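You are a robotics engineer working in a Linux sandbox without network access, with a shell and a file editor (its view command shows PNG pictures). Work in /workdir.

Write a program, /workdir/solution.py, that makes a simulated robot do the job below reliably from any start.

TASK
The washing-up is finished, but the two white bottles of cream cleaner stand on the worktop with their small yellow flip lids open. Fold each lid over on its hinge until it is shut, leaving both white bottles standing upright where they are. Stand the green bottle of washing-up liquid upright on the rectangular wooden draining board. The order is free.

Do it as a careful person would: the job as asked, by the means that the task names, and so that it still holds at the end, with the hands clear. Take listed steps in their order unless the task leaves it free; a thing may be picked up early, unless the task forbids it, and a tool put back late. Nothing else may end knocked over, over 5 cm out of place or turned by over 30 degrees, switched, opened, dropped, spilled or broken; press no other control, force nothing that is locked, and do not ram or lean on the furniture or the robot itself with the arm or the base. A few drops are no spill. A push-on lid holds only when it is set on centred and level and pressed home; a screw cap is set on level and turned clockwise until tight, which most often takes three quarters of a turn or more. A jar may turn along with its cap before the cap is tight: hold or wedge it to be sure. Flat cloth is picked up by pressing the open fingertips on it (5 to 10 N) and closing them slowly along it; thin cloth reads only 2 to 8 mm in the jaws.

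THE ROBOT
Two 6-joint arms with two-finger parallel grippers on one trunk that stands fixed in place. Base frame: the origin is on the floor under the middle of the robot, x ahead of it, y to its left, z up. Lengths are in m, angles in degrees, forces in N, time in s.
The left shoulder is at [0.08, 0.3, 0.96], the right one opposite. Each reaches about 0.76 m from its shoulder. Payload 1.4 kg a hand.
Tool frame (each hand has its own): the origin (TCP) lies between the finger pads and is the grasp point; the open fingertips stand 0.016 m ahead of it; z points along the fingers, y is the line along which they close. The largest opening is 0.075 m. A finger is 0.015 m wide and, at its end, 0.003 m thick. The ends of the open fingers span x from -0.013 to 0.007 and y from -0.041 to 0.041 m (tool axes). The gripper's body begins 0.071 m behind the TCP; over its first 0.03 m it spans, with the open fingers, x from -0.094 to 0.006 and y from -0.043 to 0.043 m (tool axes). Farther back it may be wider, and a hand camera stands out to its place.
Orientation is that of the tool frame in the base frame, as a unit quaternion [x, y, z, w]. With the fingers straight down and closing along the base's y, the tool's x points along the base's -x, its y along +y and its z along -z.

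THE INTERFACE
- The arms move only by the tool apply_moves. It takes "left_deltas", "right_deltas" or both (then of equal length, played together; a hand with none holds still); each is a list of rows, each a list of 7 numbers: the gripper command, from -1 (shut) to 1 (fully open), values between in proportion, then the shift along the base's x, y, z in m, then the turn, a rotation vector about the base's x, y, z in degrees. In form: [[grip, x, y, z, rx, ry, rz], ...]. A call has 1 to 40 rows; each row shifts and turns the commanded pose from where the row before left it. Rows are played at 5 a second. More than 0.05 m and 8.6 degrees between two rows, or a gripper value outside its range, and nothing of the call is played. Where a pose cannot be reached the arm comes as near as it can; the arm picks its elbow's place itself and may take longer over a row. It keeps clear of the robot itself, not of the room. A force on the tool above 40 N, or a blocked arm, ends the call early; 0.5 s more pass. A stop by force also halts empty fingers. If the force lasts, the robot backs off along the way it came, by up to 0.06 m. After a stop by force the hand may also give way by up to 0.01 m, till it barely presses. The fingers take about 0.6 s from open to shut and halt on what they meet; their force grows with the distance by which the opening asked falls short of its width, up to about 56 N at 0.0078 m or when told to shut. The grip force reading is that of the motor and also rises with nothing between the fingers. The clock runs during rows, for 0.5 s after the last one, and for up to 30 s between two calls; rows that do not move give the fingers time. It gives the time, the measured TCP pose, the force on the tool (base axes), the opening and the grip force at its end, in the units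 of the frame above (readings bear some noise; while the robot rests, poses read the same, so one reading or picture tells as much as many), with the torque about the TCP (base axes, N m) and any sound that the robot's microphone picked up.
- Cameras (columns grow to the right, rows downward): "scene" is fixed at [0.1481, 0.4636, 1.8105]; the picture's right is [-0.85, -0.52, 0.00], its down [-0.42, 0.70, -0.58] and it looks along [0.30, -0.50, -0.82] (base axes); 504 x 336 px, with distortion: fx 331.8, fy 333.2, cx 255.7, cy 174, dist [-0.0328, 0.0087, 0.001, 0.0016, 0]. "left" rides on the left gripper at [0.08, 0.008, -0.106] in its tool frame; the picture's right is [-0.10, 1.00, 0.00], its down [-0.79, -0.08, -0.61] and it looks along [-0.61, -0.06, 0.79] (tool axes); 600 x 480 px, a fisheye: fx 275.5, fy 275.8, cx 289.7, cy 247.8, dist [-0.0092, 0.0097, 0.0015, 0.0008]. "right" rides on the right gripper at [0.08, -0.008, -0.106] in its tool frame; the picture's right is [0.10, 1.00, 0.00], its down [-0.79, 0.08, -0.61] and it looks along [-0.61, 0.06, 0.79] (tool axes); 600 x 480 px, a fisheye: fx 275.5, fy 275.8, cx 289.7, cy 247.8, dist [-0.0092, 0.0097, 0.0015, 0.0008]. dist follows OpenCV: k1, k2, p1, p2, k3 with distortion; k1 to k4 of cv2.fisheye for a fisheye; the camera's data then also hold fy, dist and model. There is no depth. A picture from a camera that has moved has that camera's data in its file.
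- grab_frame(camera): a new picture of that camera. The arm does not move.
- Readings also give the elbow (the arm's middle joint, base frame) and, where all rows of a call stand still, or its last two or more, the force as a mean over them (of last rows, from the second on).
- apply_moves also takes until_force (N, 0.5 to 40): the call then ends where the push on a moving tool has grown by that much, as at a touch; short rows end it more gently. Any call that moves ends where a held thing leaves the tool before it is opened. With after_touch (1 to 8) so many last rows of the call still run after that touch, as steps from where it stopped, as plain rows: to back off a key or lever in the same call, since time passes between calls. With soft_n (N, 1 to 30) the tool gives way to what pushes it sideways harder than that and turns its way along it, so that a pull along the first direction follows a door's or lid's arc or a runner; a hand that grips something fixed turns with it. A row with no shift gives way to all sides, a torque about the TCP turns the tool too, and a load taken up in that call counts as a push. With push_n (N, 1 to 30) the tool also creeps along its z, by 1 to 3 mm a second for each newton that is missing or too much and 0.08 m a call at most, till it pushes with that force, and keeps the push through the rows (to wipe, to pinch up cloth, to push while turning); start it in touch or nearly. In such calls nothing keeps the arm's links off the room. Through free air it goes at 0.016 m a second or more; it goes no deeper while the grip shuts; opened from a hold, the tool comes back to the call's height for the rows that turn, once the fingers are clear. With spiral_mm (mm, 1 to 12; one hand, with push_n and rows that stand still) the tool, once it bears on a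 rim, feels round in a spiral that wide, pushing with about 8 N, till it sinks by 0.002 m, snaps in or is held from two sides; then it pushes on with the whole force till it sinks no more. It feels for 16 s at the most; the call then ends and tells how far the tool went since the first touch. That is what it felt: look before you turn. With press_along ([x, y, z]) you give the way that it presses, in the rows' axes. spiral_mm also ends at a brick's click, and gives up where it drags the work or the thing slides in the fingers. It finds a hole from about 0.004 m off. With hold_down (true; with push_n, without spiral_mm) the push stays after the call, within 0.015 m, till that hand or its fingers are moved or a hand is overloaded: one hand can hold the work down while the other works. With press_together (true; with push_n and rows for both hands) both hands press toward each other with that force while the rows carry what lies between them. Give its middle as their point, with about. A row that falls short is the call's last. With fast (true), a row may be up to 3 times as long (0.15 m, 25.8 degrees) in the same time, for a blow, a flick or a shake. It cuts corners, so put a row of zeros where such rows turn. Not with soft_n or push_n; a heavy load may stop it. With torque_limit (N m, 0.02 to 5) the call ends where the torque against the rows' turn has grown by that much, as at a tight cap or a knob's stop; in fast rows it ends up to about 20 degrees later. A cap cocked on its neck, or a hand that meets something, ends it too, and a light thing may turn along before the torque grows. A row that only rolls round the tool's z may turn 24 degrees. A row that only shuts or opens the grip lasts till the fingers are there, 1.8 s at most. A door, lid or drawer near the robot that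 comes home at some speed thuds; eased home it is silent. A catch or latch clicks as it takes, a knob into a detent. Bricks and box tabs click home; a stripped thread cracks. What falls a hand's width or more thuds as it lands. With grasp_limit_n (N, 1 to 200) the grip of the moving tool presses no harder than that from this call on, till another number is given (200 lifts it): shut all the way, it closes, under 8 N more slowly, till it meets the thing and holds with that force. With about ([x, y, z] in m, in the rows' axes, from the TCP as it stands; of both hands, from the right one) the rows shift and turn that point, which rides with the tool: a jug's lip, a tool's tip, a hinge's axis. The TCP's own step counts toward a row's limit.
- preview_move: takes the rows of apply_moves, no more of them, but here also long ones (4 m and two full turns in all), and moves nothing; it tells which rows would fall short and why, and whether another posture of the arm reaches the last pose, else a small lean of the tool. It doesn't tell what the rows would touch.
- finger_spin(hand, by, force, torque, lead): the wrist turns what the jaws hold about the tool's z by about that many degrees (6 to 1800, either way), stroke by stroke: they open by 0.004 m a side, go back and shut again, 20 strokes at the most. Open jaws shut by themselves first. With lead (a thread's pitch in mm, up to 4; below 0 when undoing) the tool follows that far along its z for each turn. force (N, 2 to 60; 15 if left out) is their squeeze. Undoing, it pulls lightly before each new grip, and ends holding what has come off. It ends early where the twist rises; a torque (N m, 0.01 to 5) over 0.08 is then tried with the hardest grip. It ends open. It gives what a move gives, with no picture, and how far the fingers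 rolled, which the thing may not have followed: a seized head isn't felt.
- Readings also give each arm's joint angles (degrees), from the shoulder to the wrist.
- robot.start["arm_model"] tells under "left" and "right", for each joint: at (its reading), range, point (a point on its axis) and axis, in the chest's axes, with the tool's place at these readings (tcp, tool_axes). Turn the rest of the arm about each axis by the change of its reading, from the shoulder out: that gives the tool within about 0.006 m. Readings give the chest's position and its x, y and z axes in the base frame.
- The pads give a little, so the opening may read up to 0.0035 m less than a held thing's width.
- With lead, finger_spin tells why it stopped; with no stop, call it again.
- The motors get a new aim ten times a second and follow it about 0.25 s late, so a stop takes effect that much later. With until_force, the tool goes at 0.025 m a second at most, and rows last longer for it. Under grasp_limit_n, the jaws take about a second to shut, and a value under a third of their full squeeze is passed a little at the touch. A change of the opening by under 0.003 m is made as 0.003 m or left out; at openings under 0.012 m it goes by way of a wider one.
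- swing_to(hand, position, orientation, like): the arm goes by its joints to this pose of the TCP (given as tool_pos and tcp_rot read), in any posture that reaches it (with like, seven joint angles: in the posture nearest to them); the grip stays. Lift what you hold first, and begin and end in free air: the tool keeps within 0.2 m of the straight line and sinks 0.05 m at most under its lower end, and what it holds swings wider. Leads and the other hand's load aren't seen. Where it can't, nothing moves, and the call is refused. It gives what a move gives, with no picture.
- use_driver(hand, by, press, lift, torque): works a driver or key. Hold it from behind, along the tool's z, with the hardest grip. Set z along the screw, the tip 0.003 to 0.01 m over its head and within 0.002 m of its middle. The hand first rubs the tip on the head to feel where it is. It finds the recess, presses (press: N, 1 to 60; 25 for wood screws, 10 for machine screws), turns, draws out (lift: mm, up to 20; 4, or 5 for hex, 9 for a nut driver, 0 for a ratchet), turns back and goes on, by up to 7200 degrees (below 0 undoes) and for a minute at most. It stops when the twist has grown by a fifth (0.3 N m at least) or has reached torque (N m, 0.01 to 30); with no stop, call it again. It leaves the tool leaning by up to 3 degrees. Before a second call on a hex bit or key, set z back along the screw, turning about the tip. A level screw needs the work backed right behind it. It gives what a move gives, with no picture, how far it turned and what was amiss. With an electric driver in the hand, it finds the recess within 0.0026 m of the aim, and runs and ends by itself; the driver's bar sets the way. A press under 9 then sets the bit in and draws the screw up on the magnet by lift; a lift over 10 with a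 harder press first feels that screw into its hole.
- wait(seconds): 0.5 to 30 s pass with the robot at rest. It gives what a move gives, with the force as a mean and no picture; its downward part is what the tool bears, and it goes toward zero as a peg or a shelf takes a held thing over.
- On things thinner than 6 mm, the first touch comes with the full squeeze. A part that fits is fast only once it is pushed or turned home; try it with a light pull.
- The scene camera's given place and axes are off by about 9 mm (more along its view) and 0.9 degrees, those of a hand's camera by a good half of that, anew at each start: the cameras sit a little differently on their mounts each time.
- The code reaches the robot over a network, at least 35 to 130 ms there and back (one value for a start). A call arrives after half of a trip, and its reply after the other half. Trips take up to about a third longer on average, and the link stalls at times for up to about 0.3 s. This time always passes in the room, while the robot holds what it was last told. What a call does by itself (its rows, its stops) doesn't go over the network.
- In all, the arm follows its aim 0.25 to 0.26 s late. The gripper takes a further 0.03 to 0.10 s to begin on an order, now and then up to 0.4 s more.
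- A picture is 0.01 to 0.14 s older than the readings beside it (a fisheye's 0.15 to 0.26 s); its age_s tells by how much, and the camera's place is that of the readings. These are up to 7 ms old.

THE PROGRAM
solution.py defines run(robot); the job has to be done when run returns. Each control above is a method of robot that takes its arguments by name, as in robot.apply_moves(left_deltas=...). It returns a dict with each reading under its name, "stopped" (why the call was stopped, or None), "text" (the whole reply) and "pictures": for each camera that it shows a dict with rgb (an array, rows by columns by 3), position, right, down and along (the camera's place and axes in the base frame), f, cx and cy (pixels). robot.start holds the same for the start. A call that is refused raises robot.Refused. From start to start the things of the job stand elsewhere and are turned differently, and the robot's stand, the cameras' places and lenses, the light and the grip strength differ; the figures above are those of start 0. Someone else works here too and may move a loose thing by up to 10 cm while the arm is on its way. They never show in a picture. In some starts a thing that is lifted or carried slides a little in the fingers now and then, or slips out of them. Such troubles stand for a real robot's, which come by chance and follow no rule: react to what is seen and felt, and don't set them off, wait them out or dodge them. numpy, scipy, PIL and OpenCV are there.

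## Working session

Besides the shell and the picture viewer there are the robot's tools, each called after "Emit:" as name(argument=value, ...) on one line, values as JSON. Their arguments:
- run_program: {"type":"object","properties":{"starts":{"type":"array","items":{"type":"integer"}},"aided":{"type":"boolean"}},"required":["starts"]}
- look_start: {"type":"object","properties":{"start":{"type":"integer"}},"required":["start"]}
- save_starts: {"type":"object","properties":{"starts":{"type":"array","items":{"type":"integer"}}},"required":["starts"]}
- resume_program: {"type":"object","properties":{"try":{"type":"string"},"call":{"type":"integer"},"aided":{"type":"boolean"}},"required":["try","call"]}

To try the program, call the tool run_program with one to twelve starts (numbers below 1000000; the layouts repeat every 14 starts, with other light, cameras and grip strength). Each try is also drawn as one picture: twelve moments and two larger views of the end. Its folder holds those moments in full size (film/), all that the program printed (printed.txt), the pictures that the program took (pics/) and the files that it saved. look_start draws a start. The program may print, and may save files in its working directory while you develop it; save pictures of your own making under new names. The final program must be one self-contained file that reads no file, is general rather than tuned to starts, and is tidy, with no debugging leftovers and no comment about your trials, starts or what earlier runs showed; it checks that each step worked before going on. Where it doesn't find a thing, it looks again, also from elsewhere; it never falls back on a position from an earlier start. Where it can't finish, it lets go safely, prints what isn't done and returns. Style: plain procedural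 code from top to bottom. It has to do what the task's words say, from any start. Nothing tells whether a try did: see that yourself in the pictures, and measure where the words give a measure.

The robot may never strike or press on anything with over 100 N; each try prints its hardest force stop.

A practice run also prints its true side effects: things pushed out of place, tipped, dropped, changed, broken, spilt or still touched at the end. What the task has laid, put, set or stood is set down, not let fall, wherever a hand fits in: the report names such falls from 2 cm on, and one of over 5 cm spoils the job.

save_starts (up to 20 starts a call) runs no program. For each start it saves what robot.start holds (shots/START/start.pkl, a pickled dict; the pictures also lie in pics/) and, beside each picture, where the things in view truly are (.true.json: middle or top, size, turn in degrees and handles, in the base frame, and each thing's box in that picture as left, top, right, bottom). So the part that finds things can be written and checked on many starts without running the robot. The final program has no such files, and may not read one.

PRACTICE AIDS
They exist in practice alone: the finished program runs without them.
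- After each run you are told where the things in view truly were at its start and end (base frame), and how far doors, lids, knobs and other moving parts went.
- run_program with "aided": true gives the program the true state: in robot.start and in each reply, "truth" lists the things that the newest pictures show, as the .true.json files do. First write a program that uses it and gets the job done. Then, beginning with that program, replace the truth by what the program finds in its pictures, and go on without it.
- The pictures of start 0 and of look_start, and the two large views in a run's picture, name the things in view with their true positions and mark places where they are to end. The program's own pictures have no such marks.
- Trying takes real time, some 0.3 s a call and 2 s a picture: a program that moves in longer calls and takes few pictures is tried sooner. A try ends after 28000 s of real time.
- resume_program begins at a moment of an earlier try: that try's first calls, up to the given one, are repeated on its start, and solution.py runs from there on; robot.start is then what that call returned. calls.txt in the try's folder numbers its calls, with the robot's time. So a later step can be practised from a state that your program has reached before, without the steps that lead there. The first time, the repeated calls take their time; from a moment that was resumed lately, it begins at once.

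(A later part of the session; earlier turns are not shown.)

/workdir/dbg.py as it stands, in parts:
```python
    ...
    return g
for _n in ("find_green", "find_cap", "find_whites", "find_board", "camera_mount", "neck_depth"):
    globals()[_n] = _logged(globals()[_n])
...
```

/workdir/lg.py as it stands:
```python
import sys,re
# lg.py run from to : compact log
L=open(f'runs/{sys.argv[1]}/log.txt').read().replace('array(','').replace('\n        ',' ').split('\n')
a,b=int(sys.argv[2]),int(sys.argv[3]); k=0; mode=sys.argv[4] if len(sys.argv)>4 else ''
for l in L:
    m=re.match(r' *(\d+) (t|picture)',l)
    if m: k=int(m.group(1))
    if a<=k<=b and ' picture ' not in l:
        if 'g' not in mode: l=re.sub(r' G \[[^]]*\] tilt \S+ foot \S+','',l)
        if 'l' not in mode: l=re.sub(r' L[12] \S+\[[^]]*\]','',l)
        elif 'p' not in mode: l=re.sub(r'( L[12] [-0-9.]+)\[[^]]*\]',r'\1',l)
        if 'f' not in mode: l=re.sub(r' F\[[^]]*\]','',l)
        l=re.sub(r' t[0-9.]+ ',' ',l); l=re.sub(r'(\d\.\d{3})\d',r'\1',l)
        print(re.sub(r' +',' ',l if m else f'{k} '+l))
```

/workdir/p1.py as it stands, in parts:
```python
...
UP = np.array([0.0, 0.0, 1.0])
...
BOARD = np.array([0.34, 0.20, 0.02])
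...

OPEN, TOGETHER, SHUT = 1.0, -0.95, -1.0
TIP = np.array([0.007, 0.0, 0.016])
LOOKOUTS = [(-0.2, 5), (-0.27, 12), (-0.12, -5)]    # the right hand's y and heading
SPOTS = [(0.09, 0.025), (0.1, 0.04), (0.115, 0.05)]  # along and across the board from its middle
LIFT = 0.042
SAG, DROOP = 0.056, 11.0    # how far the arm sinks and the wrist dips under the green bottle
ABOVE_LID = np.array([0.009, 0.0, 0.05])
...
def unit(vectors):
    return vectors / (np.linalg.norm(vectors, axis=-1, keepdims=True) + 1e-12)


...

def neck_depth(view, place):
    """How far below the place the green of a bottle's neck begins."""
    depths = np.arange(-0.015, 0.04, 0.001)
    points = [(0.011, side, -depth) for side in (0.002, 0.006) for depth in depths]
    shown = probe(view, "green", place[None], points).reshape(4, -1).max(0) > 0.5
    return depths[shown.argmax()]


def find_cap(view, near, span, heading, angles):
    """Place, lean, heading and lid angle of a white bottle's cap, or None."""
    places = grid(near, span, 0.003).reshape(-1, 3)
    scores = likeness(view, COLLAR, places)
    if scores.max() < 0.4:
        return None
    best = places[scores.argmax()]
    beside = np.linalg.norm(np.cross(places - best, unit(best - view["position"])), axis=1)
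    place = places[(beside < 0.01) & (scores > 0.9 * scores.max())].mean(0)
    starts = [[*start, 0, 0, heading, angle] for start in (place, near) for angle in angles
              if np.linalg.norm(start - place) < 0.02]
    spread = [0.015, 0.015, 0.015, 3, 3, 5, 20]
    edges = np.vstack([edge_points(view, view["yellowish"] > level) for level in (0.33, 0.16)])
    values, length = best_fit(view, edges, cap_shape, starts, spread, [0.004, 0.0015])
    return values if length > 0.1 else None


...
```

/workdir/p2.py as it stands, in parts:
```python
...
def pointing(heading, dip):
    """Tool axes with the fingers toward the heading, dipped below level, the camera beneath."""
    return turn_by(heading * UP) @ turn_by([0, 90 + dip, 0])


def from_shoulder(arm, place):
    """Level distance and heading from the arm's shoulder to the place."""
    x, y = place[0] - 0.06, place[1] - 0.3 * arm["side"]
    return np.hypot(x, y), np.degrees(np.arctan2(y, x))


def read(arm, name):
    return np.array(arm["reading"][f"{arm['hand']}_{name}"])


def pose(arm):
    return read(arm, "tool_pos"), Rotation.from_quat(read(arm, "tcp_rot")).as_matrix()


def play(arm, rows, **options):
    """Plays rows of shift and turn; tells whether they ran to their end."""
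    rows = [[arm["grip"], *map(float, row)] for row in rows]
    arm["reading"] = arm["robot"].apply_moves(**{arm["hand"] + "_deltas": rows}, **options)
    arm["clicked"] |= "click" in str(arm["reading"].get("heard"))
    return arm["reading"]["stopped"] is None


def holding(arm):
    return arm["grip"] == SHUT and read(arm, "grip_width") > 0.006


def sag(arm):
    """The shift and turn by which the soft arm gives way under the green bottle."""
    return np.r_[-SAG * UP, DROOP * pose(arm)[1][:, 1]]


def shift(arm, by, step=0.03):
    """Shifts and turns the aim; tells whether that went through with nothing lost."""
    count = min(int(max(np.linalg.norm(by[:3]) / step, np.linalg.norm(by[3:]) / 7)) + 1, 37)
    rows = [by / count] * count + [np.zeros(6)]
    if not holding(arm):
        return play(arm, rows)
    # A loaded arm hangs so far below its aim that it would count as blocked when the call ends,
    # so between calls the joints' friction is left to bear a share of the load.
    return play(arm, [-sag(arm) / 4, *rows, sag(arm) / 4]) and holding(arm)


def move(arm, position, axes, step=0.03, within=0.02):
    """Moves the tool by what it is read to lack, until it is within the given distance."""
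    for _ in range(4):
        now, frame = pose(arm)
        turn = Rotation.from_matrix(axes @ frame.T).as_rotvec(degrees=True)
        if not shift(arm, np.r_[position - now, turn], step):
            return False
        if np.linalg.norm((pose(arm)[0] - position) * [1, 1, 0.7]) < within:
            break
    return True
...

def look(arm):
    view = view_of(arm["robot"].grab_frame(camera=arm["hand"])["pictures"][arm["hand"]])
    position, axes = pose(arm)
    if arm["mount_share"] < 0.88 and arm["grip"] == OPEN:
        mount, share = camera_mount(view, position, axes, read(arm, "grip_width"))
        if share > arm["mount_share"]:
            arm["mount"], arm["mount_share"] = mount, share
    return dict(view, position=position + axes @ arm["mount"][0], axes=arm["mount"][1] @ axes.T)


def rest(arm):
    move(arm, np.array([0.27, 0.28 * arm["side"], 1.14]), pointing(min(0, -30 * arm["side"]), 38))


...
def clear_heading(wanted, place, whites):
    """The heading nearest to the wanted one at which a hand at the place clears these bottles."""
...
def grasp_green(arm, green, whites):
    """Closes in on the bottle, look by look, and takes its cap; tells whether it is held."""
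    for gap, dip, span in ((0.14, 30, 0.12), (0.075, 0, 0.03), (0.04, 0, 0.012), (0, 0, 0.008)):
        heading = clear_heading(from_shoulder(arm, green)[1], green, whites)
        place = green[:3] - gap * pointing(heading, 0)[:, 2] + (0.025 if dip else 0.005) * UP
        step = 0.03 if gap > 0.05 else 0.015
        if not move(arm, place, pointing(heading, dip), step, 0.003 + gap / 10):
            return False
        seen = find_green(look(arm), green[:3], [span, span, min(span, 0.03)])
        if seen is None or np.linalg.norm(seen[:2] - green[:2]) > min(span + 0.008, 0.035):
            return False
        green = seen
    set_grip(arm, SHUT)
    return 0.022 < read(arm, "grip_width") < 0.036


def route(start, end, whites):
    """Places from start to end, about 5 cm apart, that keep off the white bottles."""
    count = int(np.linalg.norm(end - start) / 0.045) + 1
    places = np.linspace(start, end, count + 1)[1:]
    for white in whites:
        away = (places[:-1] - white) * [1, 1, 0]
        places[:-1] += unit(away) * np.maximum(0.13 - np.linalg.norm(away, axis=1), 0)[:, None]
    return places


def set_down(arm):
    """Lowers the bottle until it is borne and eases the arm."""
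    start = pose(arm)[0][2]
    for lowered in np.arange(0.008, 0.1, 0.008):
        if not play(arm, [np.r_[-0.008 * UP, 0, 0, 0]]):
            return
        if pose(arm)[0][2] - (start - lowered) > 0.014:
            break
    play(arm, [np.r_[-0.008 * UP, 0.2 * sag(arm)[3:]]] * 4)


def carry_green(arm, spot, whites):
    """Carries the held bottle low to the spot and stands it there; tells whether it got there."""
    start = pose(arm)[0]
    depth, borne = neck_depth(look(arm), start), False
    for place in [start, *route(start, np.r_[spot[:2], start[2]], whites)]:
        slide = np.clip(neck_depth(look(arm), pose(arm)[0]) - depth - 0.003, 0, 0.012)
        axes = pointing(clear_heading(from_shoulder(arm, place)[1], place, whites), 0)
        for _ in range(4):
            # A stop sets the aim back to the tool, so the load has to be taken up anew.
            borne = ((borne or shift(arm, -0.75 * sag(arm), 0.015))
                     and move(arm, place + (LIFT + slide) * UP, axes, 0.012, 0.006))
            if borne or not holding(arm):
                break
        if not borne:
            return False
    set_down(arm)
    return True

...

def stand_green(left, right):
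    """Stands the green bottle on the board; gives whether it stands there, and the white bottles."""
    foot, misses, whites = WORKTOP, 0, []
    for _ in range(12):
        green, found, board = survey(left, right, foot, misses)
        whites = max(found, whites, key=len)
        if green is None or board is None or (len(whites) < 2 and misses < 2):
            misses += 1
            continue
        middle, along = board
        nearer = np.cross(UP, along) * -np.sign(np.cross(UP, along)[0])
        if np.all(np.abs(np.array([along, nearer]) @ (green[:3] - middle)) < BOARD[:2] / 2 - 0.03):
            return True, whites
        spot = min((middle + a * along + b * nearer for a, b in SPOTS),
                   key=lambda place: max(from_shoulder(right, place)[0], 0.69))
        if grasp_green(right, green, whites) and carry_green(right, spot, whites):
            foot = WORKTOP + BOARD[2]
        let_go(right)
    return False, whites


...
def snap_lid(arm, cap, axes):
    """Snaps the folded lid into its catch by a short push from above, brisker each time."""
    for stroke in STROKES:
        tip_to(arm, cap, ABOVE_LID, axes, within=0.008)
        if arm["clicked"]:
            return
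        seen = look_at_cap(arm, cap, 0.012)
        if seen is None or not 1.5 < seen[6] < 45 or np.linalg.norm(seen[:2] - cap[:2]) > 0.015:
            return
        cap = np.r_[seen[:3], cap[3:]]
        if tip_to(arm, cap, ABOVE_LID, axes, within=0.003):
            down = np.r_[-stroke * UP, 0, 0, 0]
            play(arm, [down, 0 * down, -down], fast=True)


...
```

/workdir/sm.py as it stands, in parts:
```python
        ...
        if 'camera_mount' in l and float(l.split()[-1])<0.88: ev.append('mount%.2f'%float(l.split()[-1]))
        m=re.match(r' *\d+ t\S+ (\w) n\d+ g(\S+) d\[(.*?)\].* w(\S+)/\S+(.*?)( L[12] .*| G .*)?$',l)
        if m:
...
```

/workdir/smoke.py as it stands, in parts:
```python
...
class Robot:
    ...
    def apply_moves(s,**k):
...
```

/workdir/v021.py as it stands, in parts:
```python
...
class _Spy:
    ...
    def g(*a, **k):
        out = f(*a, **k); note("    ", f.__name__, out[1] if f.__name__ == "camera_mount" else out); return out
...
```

```bash
cd /workdir && python3 lg.py 025_start28 20 32 gf; echo; python3 lg.py 025_start28 48 60 gf; echo; python3 lg.py 025_start14 190 198 gf; ls runs/025_start28 | head -20; sed -n 22,27p runs/025_start28/calls.txt
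```

```text
20 find_green [ 0.518 -0.230 1.118 -1.267 -1.872 121.212]
 21 r n4 g-1.00 d[0 0 0] r[0 0 0] -> [ 0.521 -0.232 1.131] y8.1 d-0.2 r-0.0 F[-3 0 0] w0.028/56 G [0.523, -0.233, 1.013] tilt 1 foot 0.9
22 neck_depth 0.01000000000000023
23 neck_depth 0.01000000000000023
 24 r n6 g-1.00 d[ 0 0 42] r[ 1 -8 0] -> [ 0.523 -0.232 1.133] y8.0 d-1.1 r0.0 F[ 1 0 -1] w0.028/56 G [0.526, -0.232, 1.013] tilt 1 foot 0.9
 25 r n7 g-1.00 d[-2 -1 40] r[0 1 0] -> [ 0.522 -0.231 1.130] y8.5 d6.5 r0.2 F[-1 0 -1] w0.028/56 stopped in row 7 (right hand): the arm was blocked; the commanded pose is now the measured one G [0.51, -0.233, 1.015] tilt 7 foot 0.898
 26 r n6 g-1.00 d[ 0 0 42] r[ 1 -8 0] -> [ 0.526 -0.232 1.143] y8.4 d3.2 r0.2 F[ 0 0 -6] w0.028/56 G [0.52, -0.232, 1.024] tilt 4 foot 0.909
 27 r n6 g-1.00 d[-5 0 30] r[ 0 -3 0] -> [ 0.526 -0.231 1.164] y8.3 d1.1 r-0.2 F[ 4 0 -5] w0.028/56 G [0.524, -0.232, 1.044] tilt 2 foot 0.93
 28 r n4 g-1.00 d[-5 -1 8] r[ 0 -1 0] -> [ 0.517 -0.233 1.131 ] y8.5 d8.4 r-0.0 F[-1 -1 -2] w0.028/56 stopped in row 4 (right hand): the arm was blocked; the commanded pose is now the measured one G [0.501, -0.235, 1.015] tilt 9 foot 0.897
 29 r n6 g-1.00 d[ 0 0 42] r[ 1 -8 0] -> [ 0.524 -0.231 1.158] y8.3 d1.7 r-0.1 F[-1 0 -9] w0.028/56 G [0.521, -0.233, 1.038] tilt 2 foot 0.924
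 30 r n5 g-1.00 d[-3 -1 15] r[ 0 -2 0] -> [ 0.520 -0.232 1.131 ] y8.3 d8.1 r-0.1 F[-1 0 -3] w0.028/56 stopped in row 5 (right hand): the arm was blocked; the commanded pose is now the measured one G [0.505, -0.235, 1.015] tilt 9 foot 0.897
 31 r n6 g-1.00 d[ 0 0 42] r[ 1 -8 0] -> [ 0.524 -0.231 1.13 ] y8.4 d7.0 r-0.1 F[-1 0 -2] w0.028/56 stopped in row 6 (right hand): the arm was blocked; the commanded pose is now the measured one G [0.51, -0.234, 1.015] tilt 8 foot 0.898
 32 r n4 g0.10 d[0 0 0] r[0 0 0] -> [ 0.527 -0.231 1.142] y8.4 d4.1 r-0.0 F[ 1 0 -1] w0.041/0 G [0.499, -0.235, 1.013] tilt 2 foot 0.899

 48 r n4 g1.00 d[37 6 3] r[0 0 0] -> [ 0.491 -0.237 1.124 ] y8.1 d0.5 r-0.1 F[-3 -1 -1] w0.074/0 G [0.494, -0.235, 1.013] tilt 0 foot 0.9
49 find_green [ 0.489 -0.236 1.118 -2.018 -1.280 125.758]
 50 r n4 g-1.00 d[0 0 0] r[0 0 0] -> [ 0.492 -0.237 1.126] y8.1 d0.2 r0.2 F[-2 0 0] w0.028/56 G [0.495, -0.237, 1.013] tilt 1 foot 0.9
51 neck_depth 0.00600000000000019
52 neck_depth 0.00600000000000019
 53 r n6 g-1.00 d[ 0 0 42] r[ 1 -8 0] -> [ 0.492 -0.237 1.126] y8.1 d-0.1 r0.2 F[0 0 0] w0.028/56 stopped in row 6 (right hand): the arm was blocked; the commanded pose is now the measured one G [0.496, -0.237, 1.013] tilt 1 foot 0.9
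 54 r n6 g-1.00 d[ 0 0 42] r[ 1 -8 0] -> [ 0.493 -0.237 1.129 ] y8.1 d-0.8 r0.1 F[ 0 -1 -6] w0.028/56 G [0.497, -0.237, 1.013] tilt 1 foot 0.9
 55 r n7 g-1.00 d[-1 0 40] r[0 1 0] -> [ 0.496 -0.238 1.153] y8.0 d1.8 r0.0 F[-1 0 -9] w0.028/56 G [0.495, -0.237, 1.038] tilt 2 foot 0.923
 56 r n5 g-1.00 d[-4 0 15] r[ 0 -2 0] -> [ 0.49 -0.238 1.127] y8.1 d8.4 r0.0 F[ 0 0 -2] w0.028/56 stopped in row 5 (right hand): the arm was blocked; the commanded pose is now the measured one G [0.476, -0.24, 1.015] tilt 9 foot 0.897
 57 r n6 g-1.00 d[ 0 0 42] r[ 1 -8 0] -> [ 0.497 -0.236 1.154] y8.1 d1.8 r-0.0 F[ 1 0 -7] w0.028/56 G [0.496, -0.238, 1.039] tilt 2 foot 0.925
 58 r n5 g-1.00 d[-5 -1 14] r[ 0 -2 0] -> [ 0.495 -0.237 1.164] y8.3 d0.8 r-0.1 F[ 3 1 -6] w0.028/56 G [0.496, -0.237, 1.048] tilt 1 foot 0.934
59 neck_depth 0.00600000000000019
 60 r n7 g-1.00 d[38 7 4] r[ 0 -1 0] -> [ 0.530 -0.232 1.171] y8.2 d-0.5 r-0.1 F[-3 -1 -7] w0.028/56 G [0.533, -0.232, 1.055] tilt 1 foot 0.942

190 r n7 g-1.00 d[40 2 6] r[ 0 -1 -1] -> [ 0.591 -0.219 1.179] y8.5 d-0.7 r0.0 F[ -8 -2 -10] w0.027/56 G [0.59, -0.218, 1.059] tilt 1 foot 0.946
191 r n4 g-1.00 d[ 5 0 -6] r[0 1 0] -> [ 0.595 -0.220 1.176] y8.3 d-0.7 r0.0 F[-2 -1 -4] w0.027/56 G [0.595, -0.219, 1.056] tilt 1 foot 0.943
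192 neck_depth 0.0070000000000002
193 r n7 g-1.00 d[44 5 -4] r[0 1 0] -> [ 0.635 -0.215 1.131] y8.5 d7.1 r0.2 F[ 0 0 -1] w0.027/56 stopped in row 7 (right hand): the arm was blocked; the commanded pose is now the measured one G [0.62, -0.217, 1.015] tilt 8 foot 0.898
194 r n6 g-1.00 d[ 0 0 42] r[ 1 -8 0] -> [ 0.638 -0.214 1.130] y8.5 d5.8 r0.3 F[-2 0 -2] w0.027/56 stopped in row 6 (right hand): the arm was blocked; the commanded pose is now the measured one G [0.622, -0.216, 1.015] tilt 9 foot 0.897
195 r n6 g-1.00 d[ 0 0 42] r[ 1 -8 0] -> [ 0.640 -0.214 1.130] y8.6 d4.5 r0.2 F[0 0 0] w0.027/56 stopped in row 6 (right hand): the arm was blocked; the commanded pose is now the measured one G [0.626, -0.215, 1.014] tilt 8 foot 0.898
196 r n6 g-1.00 d[ 0 0 42] r[ 1 -8 0] -> [ 0.640 -0.213 1.133] y8.5 d2.6 r0.1 F[ 6 1 -1] w0.027/56 G [0.629, -0.215, 1.014] tilt 7 foot 0.898
197 r n7 g-1.00 d[-1 -2 40] r[ 0 -3 0] -> [ 0.639 -0.214 1.131] y8.5 d7.3 r0.1 F[-1 0 -2] w0.027/56 stopped in row 7 (right hand): the arm was blocked; the commanded pose is now the measured one G [0.616, -0.217, 1.015] tilt 9 foot 0.897
198 r n4 g0.10 d[0 0 0] r[0 0 0] -> [ 0.642 -0.214 1.142] y8.5 d4.5 r0.1 F[ 0 -1 -1] w0.041/0 G [0.596, -0.217, 1.013] tilt 0 foot 0.9
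calls.txt
film
film.png
log.txt
pics
printed.txt
solution.py
v10.pkl
v102.pkl
v104.pkl
v108.pkl
v109.pkl
v114.pkl
v117.pkl
v119.pkl
v12.pkl
v120.pkl
v122.pkl
v125.pkl
v127.pkl
22 30.9 s grab_frame
23 31.1 s grab_frame
24 32.9 s apply_moves
25 35.4 s apply_moves
26 37.2 s apply_moves
27 39.1 s apply_moves
```

```bash
cd /workdir && cat > t25.py <<'E'
import re,sys,glob,numpy as np
from scipy.spatial.transform import Rotation as Ro
np.set_printoptions(precision=0,suppress=True,linewidth=200)
for d in sorted(glob.glob('runs/021_start*')+glob.glob('runs/019_start*')):
    L=open(d+'/log.txt').read().split('\n'); base=None; out=[]
    for l in L:
        m=re.match(r' *(\d+) t(\S+) r n(\d+) g(\S+) d\[(.*?)\] r\[(.*?)\] -> \[(.*?)\] y(\S+) d(\S+)',l)
        if not m: continue
        dd=np.array(m.group(5).split(),float); rr=np.array(m.group(6).split(),float); p=np.array(m.group(7).split(),float)*1000; dip=float(m.group(9))
        if m.group(4)!='-1.00' or 'stopped' in l: base=None if m.group(4)!='-1.00' else 'x'; continue
        if base is None: base=(p,dip); c=np.zeros(3); r=np.zeros(3); out=[]; g=re.search(r'foot (\S+)',l); continue
        if isinstance(base,str): continue
        c+=dd; r+=rr; e=c-(p-base[0]); way=p[:2]-[60,-300]; reach=np.linalg.norm(way); way/=reach
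        foot=re.search(r'foot (\S+)',l)
        if p[2]-base[0][2]>30: out.append((reach,e[:2]@way,e[2],-(r[:2]@[-way[1],way[0]])+(dip-base[1]),p[2]-base[0][2],(float(foot.group(1))-.9)*1000 if foot else np.nan,dd[:2]@way))
    if out:
        o=np.array(out); fw=o[o[:,6]>6]
        print(d[5:],'first',o[0,:6],'| fwd near',fw[0,:6],'mid',fw[len(fw)//2,:6],'far',fw[-1,:6])
E
python3 t25.py
```

```text
019_start0 first [448.  -7.  61.  10.  32.  28.] | fwd near [477.  -4.  60.  11.  46.  43.] mid [604.  -6.  59.  10.  42.  37.] far [684.  -7.  64.  10.  40.  34.]
019_start2 first [494.  -7.  66.  11.  42.  38.] | fwd near [528.  -3.  63.  10.  46.  43.] mid [611.  -4.  59.   8.  46.  42.] far [690.  -5.  62.   8.  41.  36.]
019_start3 first [475.  -6.  65.  10.  41.  37.] | fwd near [509.  -2.  60.   9.  47.  44.] mid [633.  -4.  60.   9.  40.  36.] far [718.  -8.  63.   9.  42.  22.]
019_start4 first [480.  -9.  65.  10.  42.  39.] | fwd near [516.  -4.  64.  10.  43.  40.] mid [603.  -6.  60.   9.  41.  37.] far [687.  -9.  61.   8.  41.  36.]
019_start5 first [476.  -8.  66.  12.  40.  38.] | fwd near [500.  -4.  61.  11.  47.  45.] mid [613.  -5.  63.  10.  41.  38.] far [686.  -6.  66.  11.  40.  35.]
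019_start7 first [447.  -5.  59.  10.  36.  33.] | fwd near [479.  -2.  58.  10.  44.  42.] mid [565.  -4.  60.  10.  46.  43.] far [644.  -6.  62.   9.  41.  38.]
019_start8 first [369.  -2.  52.  10.  43.  41.] | fwd near [403.   1.  59.  11.  35.  32.] mid [567.  -2.  59.   9.  46.  43.] far [686.  -4.  63.  10.  43.  38.]
019_start9 first [406.  -5.  58.  10.  37.  34.] | fwd near [435.  -1.  57.  11.  43.  40.] mid [550.  -3.  59.  10.  45.  42.] far [624.  -2.  61.  11.  40.  36.]
021_start14 first [491.  -7.  73.  12.  37.  32.] | fwd near [498.  -2.  62.  10.  50.  46.] mid [595.  -4.  68.   9.  41.  37.] far [690.  -6.  77.  10.  38.  32.]
021_start16 first [496.  -6.  71.  13.  42.  38.] | fwd near [502.  -0.  60.  12.  52.  50.] mid [596.  -1.  67.  12.  41.  37.] far [687.  -4.  70.  12.  40.  36.]
021_start18 first [474.  -6.  63.  11.  43.  40.] | fwd near [482.  -0.  55.  10.  51.  49.] mid [587.  -1.  61.  10.  44.  40.] far [689.  -5.  65.  11.  41.  36.]
021_start21 first [449.  -4.  65.  10.  31.  28.] | fwd near [453.   0.  60.  10.  46.  44.] mid [575.   0.  60.   9.  42.  40.] far [685.  -3.  63.  10.  41.  38.]
021_start24 first [369.  -3.  54.  12.  39.  37.] | fwd near [379.   0.  56.  13.  38.  35.] mid [527.   1.  61.  12.  40.  37.] far [676.   1.  61.  12.  41.  35.]
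021_start25 first [468.  -8.  66.  11.  44.  41.] | fwd near [474.  -1.  60.  10.  49.  47.] mid [586.  -7.  61.   9.  45.  41.] far [703.  -9.  69.  10.  40.  35.]
021_start26 first [392.  -4.  58.  12.  36.  33.] | fwd near [400.   1.  54.  12.  41.  38.] mid [534.   1.  60.  12.  42.  40.] far [665.  -3.  62.  12.  40.  37.]
021_start27 first [357.  -2.  53.  11.  30.  28.] | fwd near [370.   0.  57.  13.  38.  35.] mid [512.   0.  62.  14.  41.  39.] far [654.  -5.  62.  14.  42.  34.]
```

```bash
cd /workdir && python3 lg.py 019_start3 18 62 g | cut -c1-210; for r in 019_start0 019_start4 021_start14 025_start29; do echo $r; grep -B3 "left the" runs/$r/log.txt | grep -v picture | cut -c1-260 | sed 's/ L[12] .*//' ; done
```

```text
18 find_green [ 0.532 -0.257 1.099 0.735 0.426 170.355]
 19 r n4 g1.00 d[38 7 7] r[ 0 -1 0] -> [ 0.532 -0.257 1.106] y5.3 d-0.1 r-0.0 w0.074/0 G [0.521, -0.265, 1.012] tilt 0 foot 0.9
20 find_green [ 0.530 -0.256 1.102 0.533 0.902 168.233]
 21 r n4 g-1.00 d[0 0 0] r[0 0 0] -> [ 0.533 -0.258 1.108] y4.9 d-0.5 r-0.1 w0.028/53 G [0.521, -0.263, 1.013] tilt 1 foot 0.9
 22 r n7 g-1.00 d[ 0 0 56] r[ 1 -11 0] -> [ 0.533 -0.258 1.112] y5.1 d-1.6 r-0.2 w0.028/53 G [0.523, -0.261, 1.015] tilt 1 foot 0.902
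 23 r n4 g-1.00 d[ 0 0 37] r[0 2 0] -> [ 0.537 -0.257 1.136] y4.9 d0.5 r0.0 w0.028/53 G [0.523, -0.261, 1.039] tilt 2 foot 0.925
 24 r n2 g-1.00 d[-5 -1 13] r[0 0 0] -> [ 0.533 -0.257 1.148] y4.9 d0.2 r-0.1 w0.028/52 G [0.52, -0.261, 1.051] tilt 2 foot 0.937
25 find_green [ 0.53 -0.252 1.144 0.445 1.083 167.788]
 26 r n4 g-1.00 d[35 25 1] r[0 0 3] -> [ 0.565 -0.234 1.155 ] y7.5 d-0.2 r0.1 w0.028/53 G [0.552, -0.238, 1.057] tilt 1 foot 0.944
27 find_green [ 0.562 -0.227 1.149 0.332 0.370 170.281]
 28 r n5 g-1.00 d[40 27 -5] r[0 0 2] -> [ 0.603 -0.207 1.148] y9.7 d-0.0 r0.0 w0.028/53 G [0.591, -0.212, 1.051] tilt 2 foot 0.937
29 find_green [ 0.602 -0.198 1.140 -0.935 0.428 170.274 ]
 30 r n4 g-1.00 d[37 25 3] r[0 0 2] -> [ 0.643 -0.182 1.155] y11.5 d-0.7 r0.1 w0.028/53 G [0.632, -0.188, 1.056] tilt 1 foot 0.943
31 find_green [ 0.640 -0.175 1.148 0.915 0.003 176.799]
 32 r n4 g-1.00 d[33 26 -5] r[0 1 2] -> [ 0.676 -0.156 1.148] y13.2 d0.2 r0.0 w0.028/53 G [0.665, -0.163, 1.05] tilt 2 foot 0.936
33 find_green [ 0.672 -0.150 1.142 1.010 0.429 178.361]
 34 r n4 g-1.00 d[36 25 2] r[0 0 1] -> [ 0.714 -0.131 1.147] y14.3 d-0.0 r0.0 w0.028/53 G [0.703, -0.138, 1.049] tilt 2 foot 0.935
35 find_green [ 0.709 -0.126 1.142 1.450 0.416 181.191]
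 36 r n4 g-1.00 d[34 25 3] r[0 0 1] -> [ 0.750 -0.104 1.149] y15.8 d0.1 r0.0 w0.028/54 G [0.738, -0.111, 1.037] tilt 3 foot 0.922
37 find_green [ 0.746 -0.099 1.145 1.746 0.886 184.162 ]
 38 r n2 g-1.00 d[ 0 0 -8] r[0 0 0] -> [ 0.756 -0.102 1.134] y15.8 d0.1 r0.0 w0.028/53 G [0.744, -0.109, 1.033] tilt 2 foot 0.919
 39 r n2 g-1.00 d[ 0 0 -8] r[0 0 0] -> [ 0.753 -0.102 1.134 ] y15.8 d-0.9 r0.0 w0.028/53 G [0.744, -0.109, 1.033] tilt 1 foot 0.92
 40 r n2 g-1.00 d[ 0 0 -8] r[0 0 0] -> [ 0.752 -0.103 1.133] y15.9 d-1.8 r-0.0 w0.028/53 G [0.744, -0.109, 1.033] tilt 1 foot 0.92
 41 r n2 g-1.00 d[ 0 0 -8] r[0 0 0] -> [ 0.750 -0.103 1.133] y15.8 d-2.7 r-0.0 w0.028/52 G [0.743, -0.109, 1.033] tilt 1 foot 0.92
 42 r n2 g-1.00 d[ 0 0 -8] r[0 0 0] -> [ 0.749 -0.103 1.133] y15.9 d-4.1 r0.0 w0.028/53 G [0.743, -0.109, 1.033] tilt 2 foot 0.919
 43 r n6 g-1.00 d[ 0 0 -44] r[-3 11 0] -> [ 0.743 -0.105 1.129] y15.9 d0.8 r0.0 w0.028/53 G [0.734, -0.112, 1.033] tilt 2 foot 0.92
 44 r n4 g0.10 d[0 0 0] r[0 0 0] -> [ 0.744 -0.105 1.129] y15.8 d0.7 r0.1 w0.041/0 G [0.734, -0.115, 1.032] tilt 0 foot 0.92
 45 r n4 g1.00 d[0 0 0] r[0 0 0] -> [ 0.744 -0.105 1.129] y15.8 d0.7 r0.1 w0.074/0 G [0.734, -0.115, 1.032] tilt 0 foot 0.92
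 46 r n15 g1.00 d[-385 -109 0] r[0 0 0] -> [ 0.359 -0.213 1.137] y16.2 d0.2 r-0.1 w0.074/0 G [0.734, -0.115, 1.032] tilt 0 foot 0.92
 47 r n7 g1.00 d[-90 -66 3] r[ -5 38 -16] -> [ 0.269 -0.277 1.132] y0.2 d38.7 r-0.1 w0.074/0 G [0.734, -0.115, 1.032] tilt 0 foot 0.92
 48 r n2 g1.00 d[ 0 -3 7] r[ 0 -1 0] -> [ 0.270 -0.281 1.140] y-0.3 d38.0 r0.0 w0.074/0 G [0.734, -0.115, 1.032] tilt 0 foot 0.92
51 camera_mount 0.597609756097561
 52 r n6 g1.00 d[39 81 80] r[0 0 5] -> [ 0.309 -0.201 1.22 ] y5.2 d38.1 r0.0 w0.074/0 G [0.734, -0.115, 1.032] tilt 0 foot 0.92
53 find_green [ 0.745 -0.124 1.129 0.479 0.186 175.434]
53 find_green [ 0.753 -0.106 1.116 0.281 -0.315 9.704]
53 find_green None
53 find_green [ 0.744 -0.115 1.126 0.584 0.079 172.337]
53 find_whites [[0.57 , 0.272, 1.105]), [0.546, 0.072, 1.105])]
53 find_board ([0.764, 0.007 , 0.91 ]), [ 0., -1., 0.]))
 54 r n5 g1.00 d[-39 -78 -80] r[ 0 0 -5] -> [ 0.270 -0.278 1.142] y-0.3 d37.8 r-0.2 w0.074/0 G [0.734, -0.115, 1.032] tilt 0 foot 0.92
 55 l n6 g1.00 d[147 1 14] r[-3 -9 27] -> [0.414 0.284 1.152] y-3.7 d28.9 r-0.1 w0.074/0 G [0.734, -0.115, 1.032] tilt 0 foot 0.92
56 camera_mount 0.902390243902439
56 find_cap [ 0.550 0.266 1.090 4.779 0.559 -0.962 113.815]
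 57 l n8 g1.00 d[36 25 -8] r[ -9 -20 -40] -> [0.454 0.304 1.151] y-43.3 d7.0 r0.1 w0.074/0 G [0.734, -0.115, 1.032] tilt 0 foot 0.92
 58 l n2 g1.00 d[-4 5 -7] r[ 1 1 -1] -> [0.450 0.309 1.142 ] y-43.8 d8.1 r0.0 w0.074/0 G [0.734, -0.115, 1.032] tilt 0 foot 0.92
59 find_cap [ 0.560 0.266 1.095 2.594 -1.195 0.115 119.663]
 60 l n4 g-0.95 d[0 0 0] r[0 0 0] -> [0.450 0.309 1.142 ] y-43.8 d8.1 r0.0 w0.002/0 G [0.734, -0.115, 1.032] tilt 0 foot 0.92
 61 l n3 g-0.95 d[ 34 -34 -17] r[0 0 0] -> [0.483 0.278 1.130] y-43.9 d7.8 r0.7 w0.002/0 G [0.734, -0.115, 1.032] tilt 0 foot 0.92
 62 l n2 g-0.95 d[ 1 -3 -5] r[0 1 0] -> [0.484 0.275 1.125 ] y-44.3 d7.8 r-0.4 w0.002/0 G [0.734, -0.115, 1.032] tilt 0 foot 0.92
019_start0
     find_green [  0.492   -0.2353   1.119   -0.4899  -1.0523 115.8129]
 48 t53.2 r n4 g-1.00 d[0 0 0] r[0 0 0] -> [ 0.4944 -0.2357  1.1275] y8.4 d-0.2 r-0.0 F[-1 -1  0] w0.0284/56    
 49 t55.1 r n7 g-1.00 d[ 0  0 56] r[  2 -11   0] -> [ 0.495  -0.2361  1.1323] y8.5 d-1.1 r-0.0 F[-1  0 -3] w0.0284/56    
 50 t56.4 r n4 g-1.00 d[-1  0 37] r[0 1 0] -> [ 0.497  -0.2359  1.214 ] y8.2 d-8.9 r0.3 F[1 0 0] w0.0000/43  stopped in row 4 (right hand): the held thing left the tool; the commanded pose is now the measured one  
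019_start4
     find_green [ 0.5178 -0.2161  1.1038 -0.8331 -0.0249 35.0743]
 21 t24.4 r n4 g-1.00 d[0 0 0] r[0 0 0] -> [ 0.5254 -0.2136  1.11  ] y10.5 d-0.0 r0.1 F[-3  0  0] w0.0281/60    
 22 t26.6 r n7 g-1.00 d[ 0  0 56] r[  2 -11   0] -> [ 0.5295 -0.2128  1.1505] y10.6 d-8.5 r0.2 F[ 2  0 -2] w0.0000/44  stopped in row 7 (right hand): the held thing left the tool; the commanded pose is now the measured one  
--
     find_green [ 0.519  -0.2132  1.1027 -0.9807  0.0327 31.9797]
 42 t49.3 r n4 g-1.00 d[0 0 0] r[0 0 0] -> [ 0.5285 -0.2123  1.1068] y10.7 d0.2 r-0.1 F[-3 -1  0] w0.0281/61    
 43 t51.3 r n7 g-1.00 d[ 0  0 56] r[  2 -11   0] -> [ 0.5309 -0.2126  1.1101] y10.6 d-1.0 r-0.1 F[-3 -1 -5] w0.0281/59    
 44 t52.8 r n4 g-1.00 d[-2  0 39] r[0 1 0] -> [ 0.5327 -0.2116  1.1932] y10.7 d-8.5 r0.1 F[2 0 0] w0.0000/46  stopped in row 4 (right hand): the held thing left the tool; the commanded pose is now the measured one  
021_start14
025_start29
     neck_depth 0.005000000000000018
 24 t30.9 r n6 g-1.00 d[ 0  0 42] r[ 1 -8  0] -> [ 0.504  -0.2427  1.0914] y7.1 d-0.6 r-0.3 F[0 0 0] w0.0306/50    
 25 t32.8 r n7 g-1.00 d[ 0 -1 41] r[0 1 0] -> [ 0.5056 -0.2439  1.1846] y7.1 d-9.3 r-0.0 F[2 2 1] w0.0000/34  stopped in row 7 (right hand): the held thing left the tool; the commanded pose is now the measured one  
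```

```bash
cd /workdir && cp p1.py p1_v021.py && cp p2.py p2_v021.py && python3 - <<'E'
import re
p1=open('p1.py').read(); p2=open('p2.py').read()
i=p1.index('def neck_depth'); j=p1.index('def find_cap'); p1=p1[:i]+p1[j:]
p1=p1.replace('LIFT = 0.042\nSAG, DROOP = 0.056, 11.0 ','LIFT = 0.048\nSAG, DROOP = 0.062, 10.5 ')
p1=p1.replace('OPEN, TOGETHER, SHUT = 1.0, -0.95, -1.0\n','OPEN, TOGETHER, SHUT = 1.0, -0.95, -1.0\nSTILL = np.zeros(6)\n')
i=p2.index('def play('); j=p2.index('def look(')
p2=p2[:i]+'''def play(arm, rows, **options):
    """Plays rows of shift and turn; tells whether they ran to their end."""
    rows = [[arm["grip"], *map(float, row)] for row in rows]
    for first in range(0, len(rows), 40):
        options[arm["hand"] + "_deltas"] = rows[first:first + 40]
        arm["reading"] = arm["robot"].apply_moves(**options)
        arm["clicked"] |= "click" in str(arm["reading"].get("heard"))
        if arm["reading"]["stopped"]:
            return False
    return True


def leg(start, end, step):
    """Rows that lead from one pose to another."""
    shift = end[0] - start[0]
    turn = Rotation.from_matrix(end[1] @ start[1].T).as_rotvec(degrees=True)
    count = int(max(np.linalg.norm(shift) / step, np.linalg.norm(turn) / 7)) + 1
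    return [np.r_[shift, turn] / count] * count


def move(arm, position, axes, step=0.03, within=0.02):
    """Moves the tool by what it is read to lack, until it is within the given distance."""
    for _ in range(4):
        if not play(arm, leg(pose(arm), (position, axes), step) + [STILL]):
            return False
        if np.linalg.norm((pose(arm)[0] - position) * [1, 1, 0.7]) < within:
            break
    return True


def set_grip(arm, grip):
    if grip != arm["grip"]:
        arm["grip"] = grip
        play(arm, [STILL] * 4)


'''+p2[j:]
i=p2.index('def route('); j=p2.index('def stand_green(')
p2=p2[:i]+'''def route(start, end, whites):
    """Places from start to end that keep off the white bottles."""
    places = np.linspace(start, end, 7)
    for white in whites:
        away = (places[1:-1] - white) * [1, 1, 0]
        places[1:-1] += unit(away) * np.maximum(0.13 - np.linalg.norm(away, axis=1), 0)[:, None]
    return places


def carry_green(arm, spot, whites):
    """Lifts the held bottle, carries it low to the spot and stands it there; tells whether it got
    there. This is one sweep, as an arm that pauses under the load may be stopped as blocked."""
    aim, rows = pose(arm), []
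    places = route(aim[0], np.r_[spot[:2], aim[0][2]], whites)
    stations = [(places[0], 0, True, 0.022),
                *((place, LIFT, True, 0.02) for place in places),
                (places[-1], BOARD[2] - 0.008, True, 0.008),
                (places[-1], BOARD[2], False, 0.015)]
    for place, rise, loaded, step in stations:
        heading = clear_heading(from_shoulder(arm, place)[1], place, whites)
        before, aim = aim, (place + (rise + loaded * SAG) * UP, pointing(heading, -loaded * DROOP))
        rows += leg(before, aim, step)
    return (play(arm, rows) and read(arm, "grip_width") > 0.02
            and np.linalg.norm(pose(arm)[0] - aim[0]) < 0.04)


def let_go(arm):
    """Opens the hand by halves, draws it back along its fingers and rests it."""
    if arm["grip"] == SHUT:
        set_grip(arm, 0.1)
    set_grip(arm, OPEN)
    position, axes = pose(arm)
    back = np.clip(position[0] - 0.34, 0.05, 0.4) * unit(axes[:, 2] * [-1, -1, 0])
    move(arm, position + back, axes)
    rest(arm)


'''+p2[j:]
p2=p2.replace('(0.025 if dip else 0.005) * UP','(0.025 if dip else -0.002) * UP')
p2=p2.replace('play(arm, [down, 0 * down, -down], fast=True)','play(arm, [down, STILL, -down], fast=True)')
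open('p1.py','w').write(p1); open('p2.py','w').write(p2)
d=open('dbg.py').read().replace(', "neck_depth"',''); open('dbg.py','w').write(d)
E
cat p1.py p2.py dbg.py > solution.py && OMP_NUM_THREADS=1 python3 smoke.py && grep "g-1.00" /tmp/smoke/log.txt | cut -c1-200
```

```text
r8 s9 l10 r12 r14 r16 r18 r20 r48 s49 l50 r52 l55 l57 l65 l71 r75 r77 r85 r91 
smoke done 51 moves
 21 t0.0 r n4 g-1.00 d[0 0 0] r[0 0 0] -> [ 0.5153 -0.1569  1.0816] y17.5 d-0.0 r-0.0 F[0 0 0] w0.0290/0    
 22 t0.0 r n28 g-1.00 d[224 -70  20] r[  2   0 -11] -> [ 0.739  -0.227   1.1016] y6.1 d-0.0 r0.0 F[0 0 0] w0.0290/0    
```

Emit:
run_program(starts=[14,28,42,18,17,29], aided=true)

```text
start 14: the program ran to its end; ended at 107 s after 72 calls; force stops 0; side effects: none; picture: runs/026_start14/film.png
truly, at the start (base frame, m): cream cleaner flip lid middle [0.517, 0.148, 1.122], turned to 120.0 degrees (shut 0.0, open 150.0); second cream cleaner flip lid middle [0.497, -0.052, 1.122], turned to 120.0 degrees (shut 0.0, open 150.0); washing-up liquid middle [0.523, -0.231, 1.012], turned 124.0 degrees; draining board middle [0.75, -0.112, 0.91], turned -90.0 degrees; cream cleaner middle [0.55, 0.148, 1.003], turned 90.0 degrees; end top drawer middle [0.61, -0.377, 0.735], slid to 0.0 (shut 0.0, open 0.4); cream cleaner middle [0.53, -0.052, 1.003], turned 90.0 degrees
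truly, at the end (base frame, m): cream cleaner flip lid middle [0.55, 0.148, 1.11], turned to -0.0 degrees (shut 0.0, open 150.0); second cream cleaner flip lid middle [0.531, -0.052, 1.11], turned to -0.0 degrees (shut 0.0, open 150.0); washing-up liquid middle [0.756, -0.196, 1.033], turned 124.0 degrees; draining board middle [0.75, -0.112, 0.91], turned -90.0 degrees; cream cleaner middle [0.55, 0.148, 1.003], turned 90.0 degrees; cream cleaner middle [0.53, -0.052, 1.003], turned 90.0 degrees
truly, parts that move: cream cleaner flip lid turns from 0 (shut) to 150 (open) degrees: 120 at the start, 0 to 120 on the way, -0 at the end; second cream cleaner flip lid turns from 0 (shut) to 150 (open) degrees: 120 at the start, -0 to 120 on the way, -0 at the end; end top drawer slides from 0 (shut) to 400 (open) mm: 0 at the start, 0 to 0 on the way, 0 at the end; worktop light switch turns from -10 (shut) to 10 (open) degrees: 10 at the start, 10 to 10 on the way, 10 at the end

start 28: the program ran to its end; ended at 114 s after 76 calls; force stops 0; side effects: none; picture: runs/026_start28/film.png
truly, at the start (base frame, m): cream cleaner flip lid middle [0.517, 0.148, 1.122], turned to 120.0 degrees (shut 0.0, open 150.0); second cream cleaner flip lid middle [0.497, -0.052, 1.122], turned to 120.0 degrees (shut 0.0, open 150.0); washing-up liquid middle [0.523, -0.231, 1.012], turned 124.0 degrees; draining board middle [0.75, -0.112, 0.91], turned -90.0 degrees; cream cleaner middle [0.55, 0.148, 1.003], turned 90.0 degrees; end top drawer middle [0.61, -0.377, 0.735], slid to 0.0 (shut 0.0, open 0.4); cream cleaner middle [0.53, -0.052, 1.003], turned 90.0 degrees
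truly, at the end (base frame, m): cream cleaner flip lid middle [0.55, 0.148, 1.11], turned to -0.0 degrees (shut 0.0, open 150.0); second cream cleaner flip lid middle [0.53, -0.052, 1.11], turned to -0.0 degrees (shut 0.0, open 150.0); washing-up liquid middle [0.752, -0.197, 1.033], turned 123.0 degrees; draining board middle [0.75, -0.112, 0.91], turned -90.0 degrees; cream cleaner middle [0.55, 0.148, 1.003], turned 90.0 degrees; cream cleaner middle [0.53, -0.052, 1.003], turned 90.0 degrees
truly, parts that move: cream cleaner flip lid turns from 0 (shut) to 150 (open) degrees: 120 at the start, -0 to 120 on the way, -0 at the end; second cream cleaner flip lid turns from 0 (shut) to 150 (open) degrees: 120 at the start, -0 to 120 on the way, -0 at the end; end top drawer slides from 0 (shut) to 400 (open) mm: 0 at the start, 0 to 0 on the way, 0 at the end; worktop light switch turns from -10 (shut) to 10 (open) degrees: 10 at the start, 10 to 10 on the way, 10 at the end

start 42: the program ran to its end; ended at 107 s after 72 calls; force stops 0; side effects: none; picture: runs/026_start42/film.png
truly, at the start (base frame, m): cream cleaner flip lid middle [0.517, 0.148, 1.122], turned to 120.0 degrees (shut 0.0, open 150.0); second cream cleaner flip lid middle [0.497, -0.052, 1.122], turned to 120.0 degrees (shut 0.0, open 150.0); washing-up liquid middle [0.523, -0.231, 1.012], turned 124.0 degrees; draining board middle [0.75, -0.112, 0.91], turned -90.0 degrees; cream cleaner middle [0.55, 0.148, 1.003], turned 90.0 degrees; end top drawer middle [0.61, -0.377, 0.735], slid to 0.0 (shut 0.0, open 0.4); cream cleaner middle [0.53, -0.052, 1.003], turned 90.0 degrees
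truly, at the end (base frame, m): cream cleaner flip lid middle [0.55, 0.148, 1.11], turned to 0.0 degrees (shut 0.0, open 150.0); second cream cleaner flip lid middle [0.53, -0.052, 1.11], turned to -0.0 degrees (shut 0.0, open 150.0); washing-up liquid middle [0.755, -0.195, 1.033], turned 123.0 degrees; draining board middle [0.75, -0.112, 0.91], turned -90.0 degrees; cream cleaner middle [0.55, 0.148, 1.003], turned 90.0 degrees; cream cleaner middle [0.53, -0.052, 1.003], turned 90.0 degrees
truly, parts that move: cream cleaner flip lid turns from 0 (shut) to 150 (open) degrees: 120 at the start, 0 to 120 on the way, 0 at the end; second cream cleaner flip lid turns from 0 (shut) to 150 (open) degrees: 120 at the start, -0 to 120 on the way, -0 at the end; end top drawer slides from 0 (shut) to 400 (open) mm: 0 at the start, 0 to 0 on the way, 0 at the end; worktop light switch turns from -10 (shut) to 10 (open) degrees: 10 at the start, 10 to 10 on the way, 10 at the end

start 18: the program ran to its end; ended at 151 s after 108 calls; force stops 0; side effects: none; picture: runs/026_start18/film.png
truly, at the start (base frame, m): cream cleaner flip lid middle [0.517, 0.141, 1.122], turned to 120.0 degrees (shut 0.0, open 150.0); second cream cleaner flip lid middle [0.497, -0.059, 1.122], turned to 120.0 degrees (shut 0.0, open 150.0); washing-up liquid middle [0.514, -0.214, 1.012], turned -156.0 degrees; draining board middle [0.75, -0.119, 0.91], turned -90.0 degrees; magnetic card middle [0.457, -0.398, 1.13], turned -180.0 degrees; cream cleaner middle [0.55, 0.141, 1.003], turned 90.0 degrees; cream cleaner middle [0.53, -0.059, 1.003], turned 90.0 degrees; magnetic card middle [0.541, -0.398, 1.135], turned 180.0 degrees; end top drawer middle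 [0.61, -0.077, 0.735], slid to 0.0 (shut 0.0, open 0.4); sink cupboard right door middle [0.423, 0.398, 0.481], turned to 0.0 degrees (shut 0.0, open 100.0)
truly, at the end (base frame, m): cream cleaner flip lid middle [0.55, 0.141, 1.11], turned to -0.0 degrees (shut 0.0, open 150.0); second cream cleaner flip lid middle [0.53, -0.059, 1.11], turned to -0.0 degrees (shut 0.0, open 150.0); washing-up liquid middle [0.743, -0.207, 1.032], turned -158.0 degrees; draining board middle [0.75, -0.119, 0.91], turned -90.0 degrees; magnetic card middle [0.457, -0.398, 1.13], turned -180.0 degrees; magnetic note pad middle [0.476, -0.398, 1.291], turned -180.0 degrees; magnetic card middle [0.541, -0.398, 1.135], turned 180.0 degrees; cream cleaner middle [0.55, 0.141, 1.003], turned 90.0 degrees; magnetic card middle [0.445, -0.398, 1.425], turned -180.0 degrees; cream cleaner middle [0.53, -0.059, 1.003], turned 90.0 degrees; magnetic landscape picture middle [0.618, -0.398, 1.274], turned -180.0 degrees; magnetic card middle [0.458, -0.398, 1.506], turned -180.0 degrees
truly, parts that move: cream cleaner flip lid turns from 0 (shut) to 150 (open) degrees: 120 at the start, -0 to 120 on the way, -0 at the end; second cream cleaner flip lid turns from 0 (shut) to 150 (open) degrees: 120 at the start, -0 to 120 on the way, -0 at the end; end top drawer slides from 0 (shut) to 400 (open) mm: 0 at the start, 0 to 0 on the way, 0 at the end; sink cupboard right door turns from 0 (shut) to 100 (open) degrees: 0 at the start, 0 to 0 on the way, 0 at the end; microwave timer turns from 0 (shut) to 280 (open) degrees: 0 at the start, 0 to 0 on the way, 0 at the end; worktop light switch turns from -10 (shut) to 10 (open) degrees: 10 at the start, 10 to 10 on the way, 10 at the end

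start 17: the program ran to its end; ended at 106 s after 76 calls; force stops 0; side effects: none; picture: runs/026_start17/film.png
truly, at the start (base frame, m): cream cleaner flip lid middle [0.517, 0.264, 1.122], turned to 120.0 degrees (shut 0.0, open 150.0); second cream cleaner flip lid middle [0.497, 0.064, 1.122], turned to 120.0 degrees (shut 0.0, open 150.0); washing-up liquid middle [0.521, -0.265, 1.012], turned -9.0 degrees; draining board middle [0.75, 0.004, 0.91], turned -90.0 degrees; cream cleaner middle [0.55, 0.264, 1.003], turned 90.0 degrees; magnetic card middle [0.457, -0.398, 1.13], turned -180.0 degrees; cream cleaner middle [0.53, 0.064, 1.003], turned 90.0 degrees; magnetic card middle [0.541, -0.398, 1.135], turned 180.0 degrees; end top drawer middle [0.61, -0.077, 0.735], slid to 0.0 (shut 0.0, open 0.4); sink cupboard right door middle [0.423, 0.398, 0.481], turned to 0.0 degrees (shut 0.0, open 100.0)
truly, at the end (base frame, m): cream cleaner flip lid middle [0.55, 0.264, 1.11], turned to -0.0 degrees (shut 0.0, open 150.0); second cream cleaner flip lid middle [0.53, 0.064, 1.11], turned to -0.0 degrees (shut 0.0, open 150.0); washing-up liquid middle [0.741, -0.123, 1.032], turned -3.0 degrees; draining board middle [0.75, 0.004, 0.91], turned -90.0 degrees; magnetic card middle [0.457, -0.398, 1.13], turned -180.0 degrees; magnetic note pad middle [0.476, -0.398, 1.291], turned -180.0 degrees; magnetic card middle [0.541, -0.398, 1.135], turned 180.0 degrees; cream cleaner middle [0.55, 0.264, 1.003], turned 90.0 degrees; magnetic card middle [0.445, -0.398, 1.425], turned -180.0 degrees; cream cleaner middle [0.53, 0.064, 1.003], turned 90.0 degrees; magnetic landscape picture middle [0.618, -0.398, 1.274], turned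 -180.0 degrees; magnetic card middle [0.458, -0.398, 1.506], turned -180.0 degrees; magnetic card middle [0.702, -0.398, 1.121], turned 180.0 degrees
truly, parts that move: cream cleaner flip lid turns from 0 (shut) to 150 (open) degrees: 120 at the start, -0 to 120 on the way, -0 at the end; second cream cleaner flip lid turns from 0 (shut) to 150 (open) degrees: 120 at the start, -0 to 120 on the way, -0 at the end; end top drawer slides from 0 (shut) to 400 (open) mm: 0 at the start, 0 to 0 on the way, 0 at the end; sink cupboard right door turns from 0 (shut) to 100 (open) degrees: 0 at the start, 0 to 0 on the way, 0 at the end; microwave timer turns from 0 (shut) to 280 (open) degrees: 0 at the start, 0 to 0 on the way, 0 at the end; worktop light switch turns from -10 (shut) to 10 (open) degrees: 10 at the start, 10 to 10 on the way, 10 at the end

start 29: the program ran to its end; ended at 111 s after 82 calls; force stops 0; side effects: none; picture: runs/026_start29/film.png
truly, at the start (base frame, m): cream cleaner flip lid middle [0.517, 0.17, 1.122], turned to 120.0 degrees (shut 0.0, open 150.0); second cream cleaner flip lid middle [0.497, -0.03, 1.122], turned to 120.0 degrees (shut 0.0, open 150.0); washing-up liquid middle [0.498, -0.241, 1.012], turned 124.0 degrees; draining board middle [0.75, -0.09, 0.91], turned -90.0 degrees; cream cleaner middle [0.55, 0.17, 1.003], turned 90.0 degrees; end top drawer middle [0.61, -0.277, 0.735], slid to 0.0 (shut 0.0, open 0.4); cream cleaner middle [0.53, -0.03, 1.003], turned 90.0 degrees; sink cupboard right door middle [0.423, 0.198, 0.481], turned to 0.0 degrees (shut 0.0, open 100.0)
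truly, at the end (base frame, m): cream cleaner flip lid middle [0.55, 0.17, 1.11], turned to -0.0 degrees (shut 0.0, open 150.0); second cream cleaner flip lid middle [0.53, -0.03, 1.11], turned to 0.0 degrees (shut 0.0, open 150.0); washing-up liquid middle [0.706, -0.163, 1.032], turned 131.0 degrees; draining board middle [0.75, -0.09, 0.91], turned -90.0 degrees; cream cleaner middle [0.55, 0.17, 1.003], turned 90.0 degrees; magnetic card middle [0.457, -0.598, 1.13], turned -180.0 degrees; cream cleaner middle [0.53, -0.03, 1.003], turned 90.0 degrees; magnetic note pad middle [0.476, -0.598, 1.291], turned -180.0 degrees; magnetic card middle [0.541, -0.598, 1.135], turned 180.0 degrees
truly, parts that move: cream cleaner flip lid turns from 0 (shut) to 150 (open) degrees: 120 at the start, -0 to 120 on the way, -0 at the end; second cream cleaner flip lid turns from 0 (shut) to 150 (open) degrees: 120 at the start, 0 to 120 on the way, 0 at the end; end top drawer slides from 0 (shut) to 400 (open) mm: 0 at the start, 0 to 0 on the way, 0 at the end; sink cupboard right door turns from 0 (shut) to 100 (open) degrees: 0 at the start, 0 to 0 on the way, 0 at the end; microwave timer turns from 0 (shut) to 280 (open) degrees: 0 at the start, 0 to 0 on the way, 0 at the end; worktop light switch turns from -10 (shut) to 10 (open) degrees: 10 at the start, 10 to 10 on the way, 10 at the end
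```

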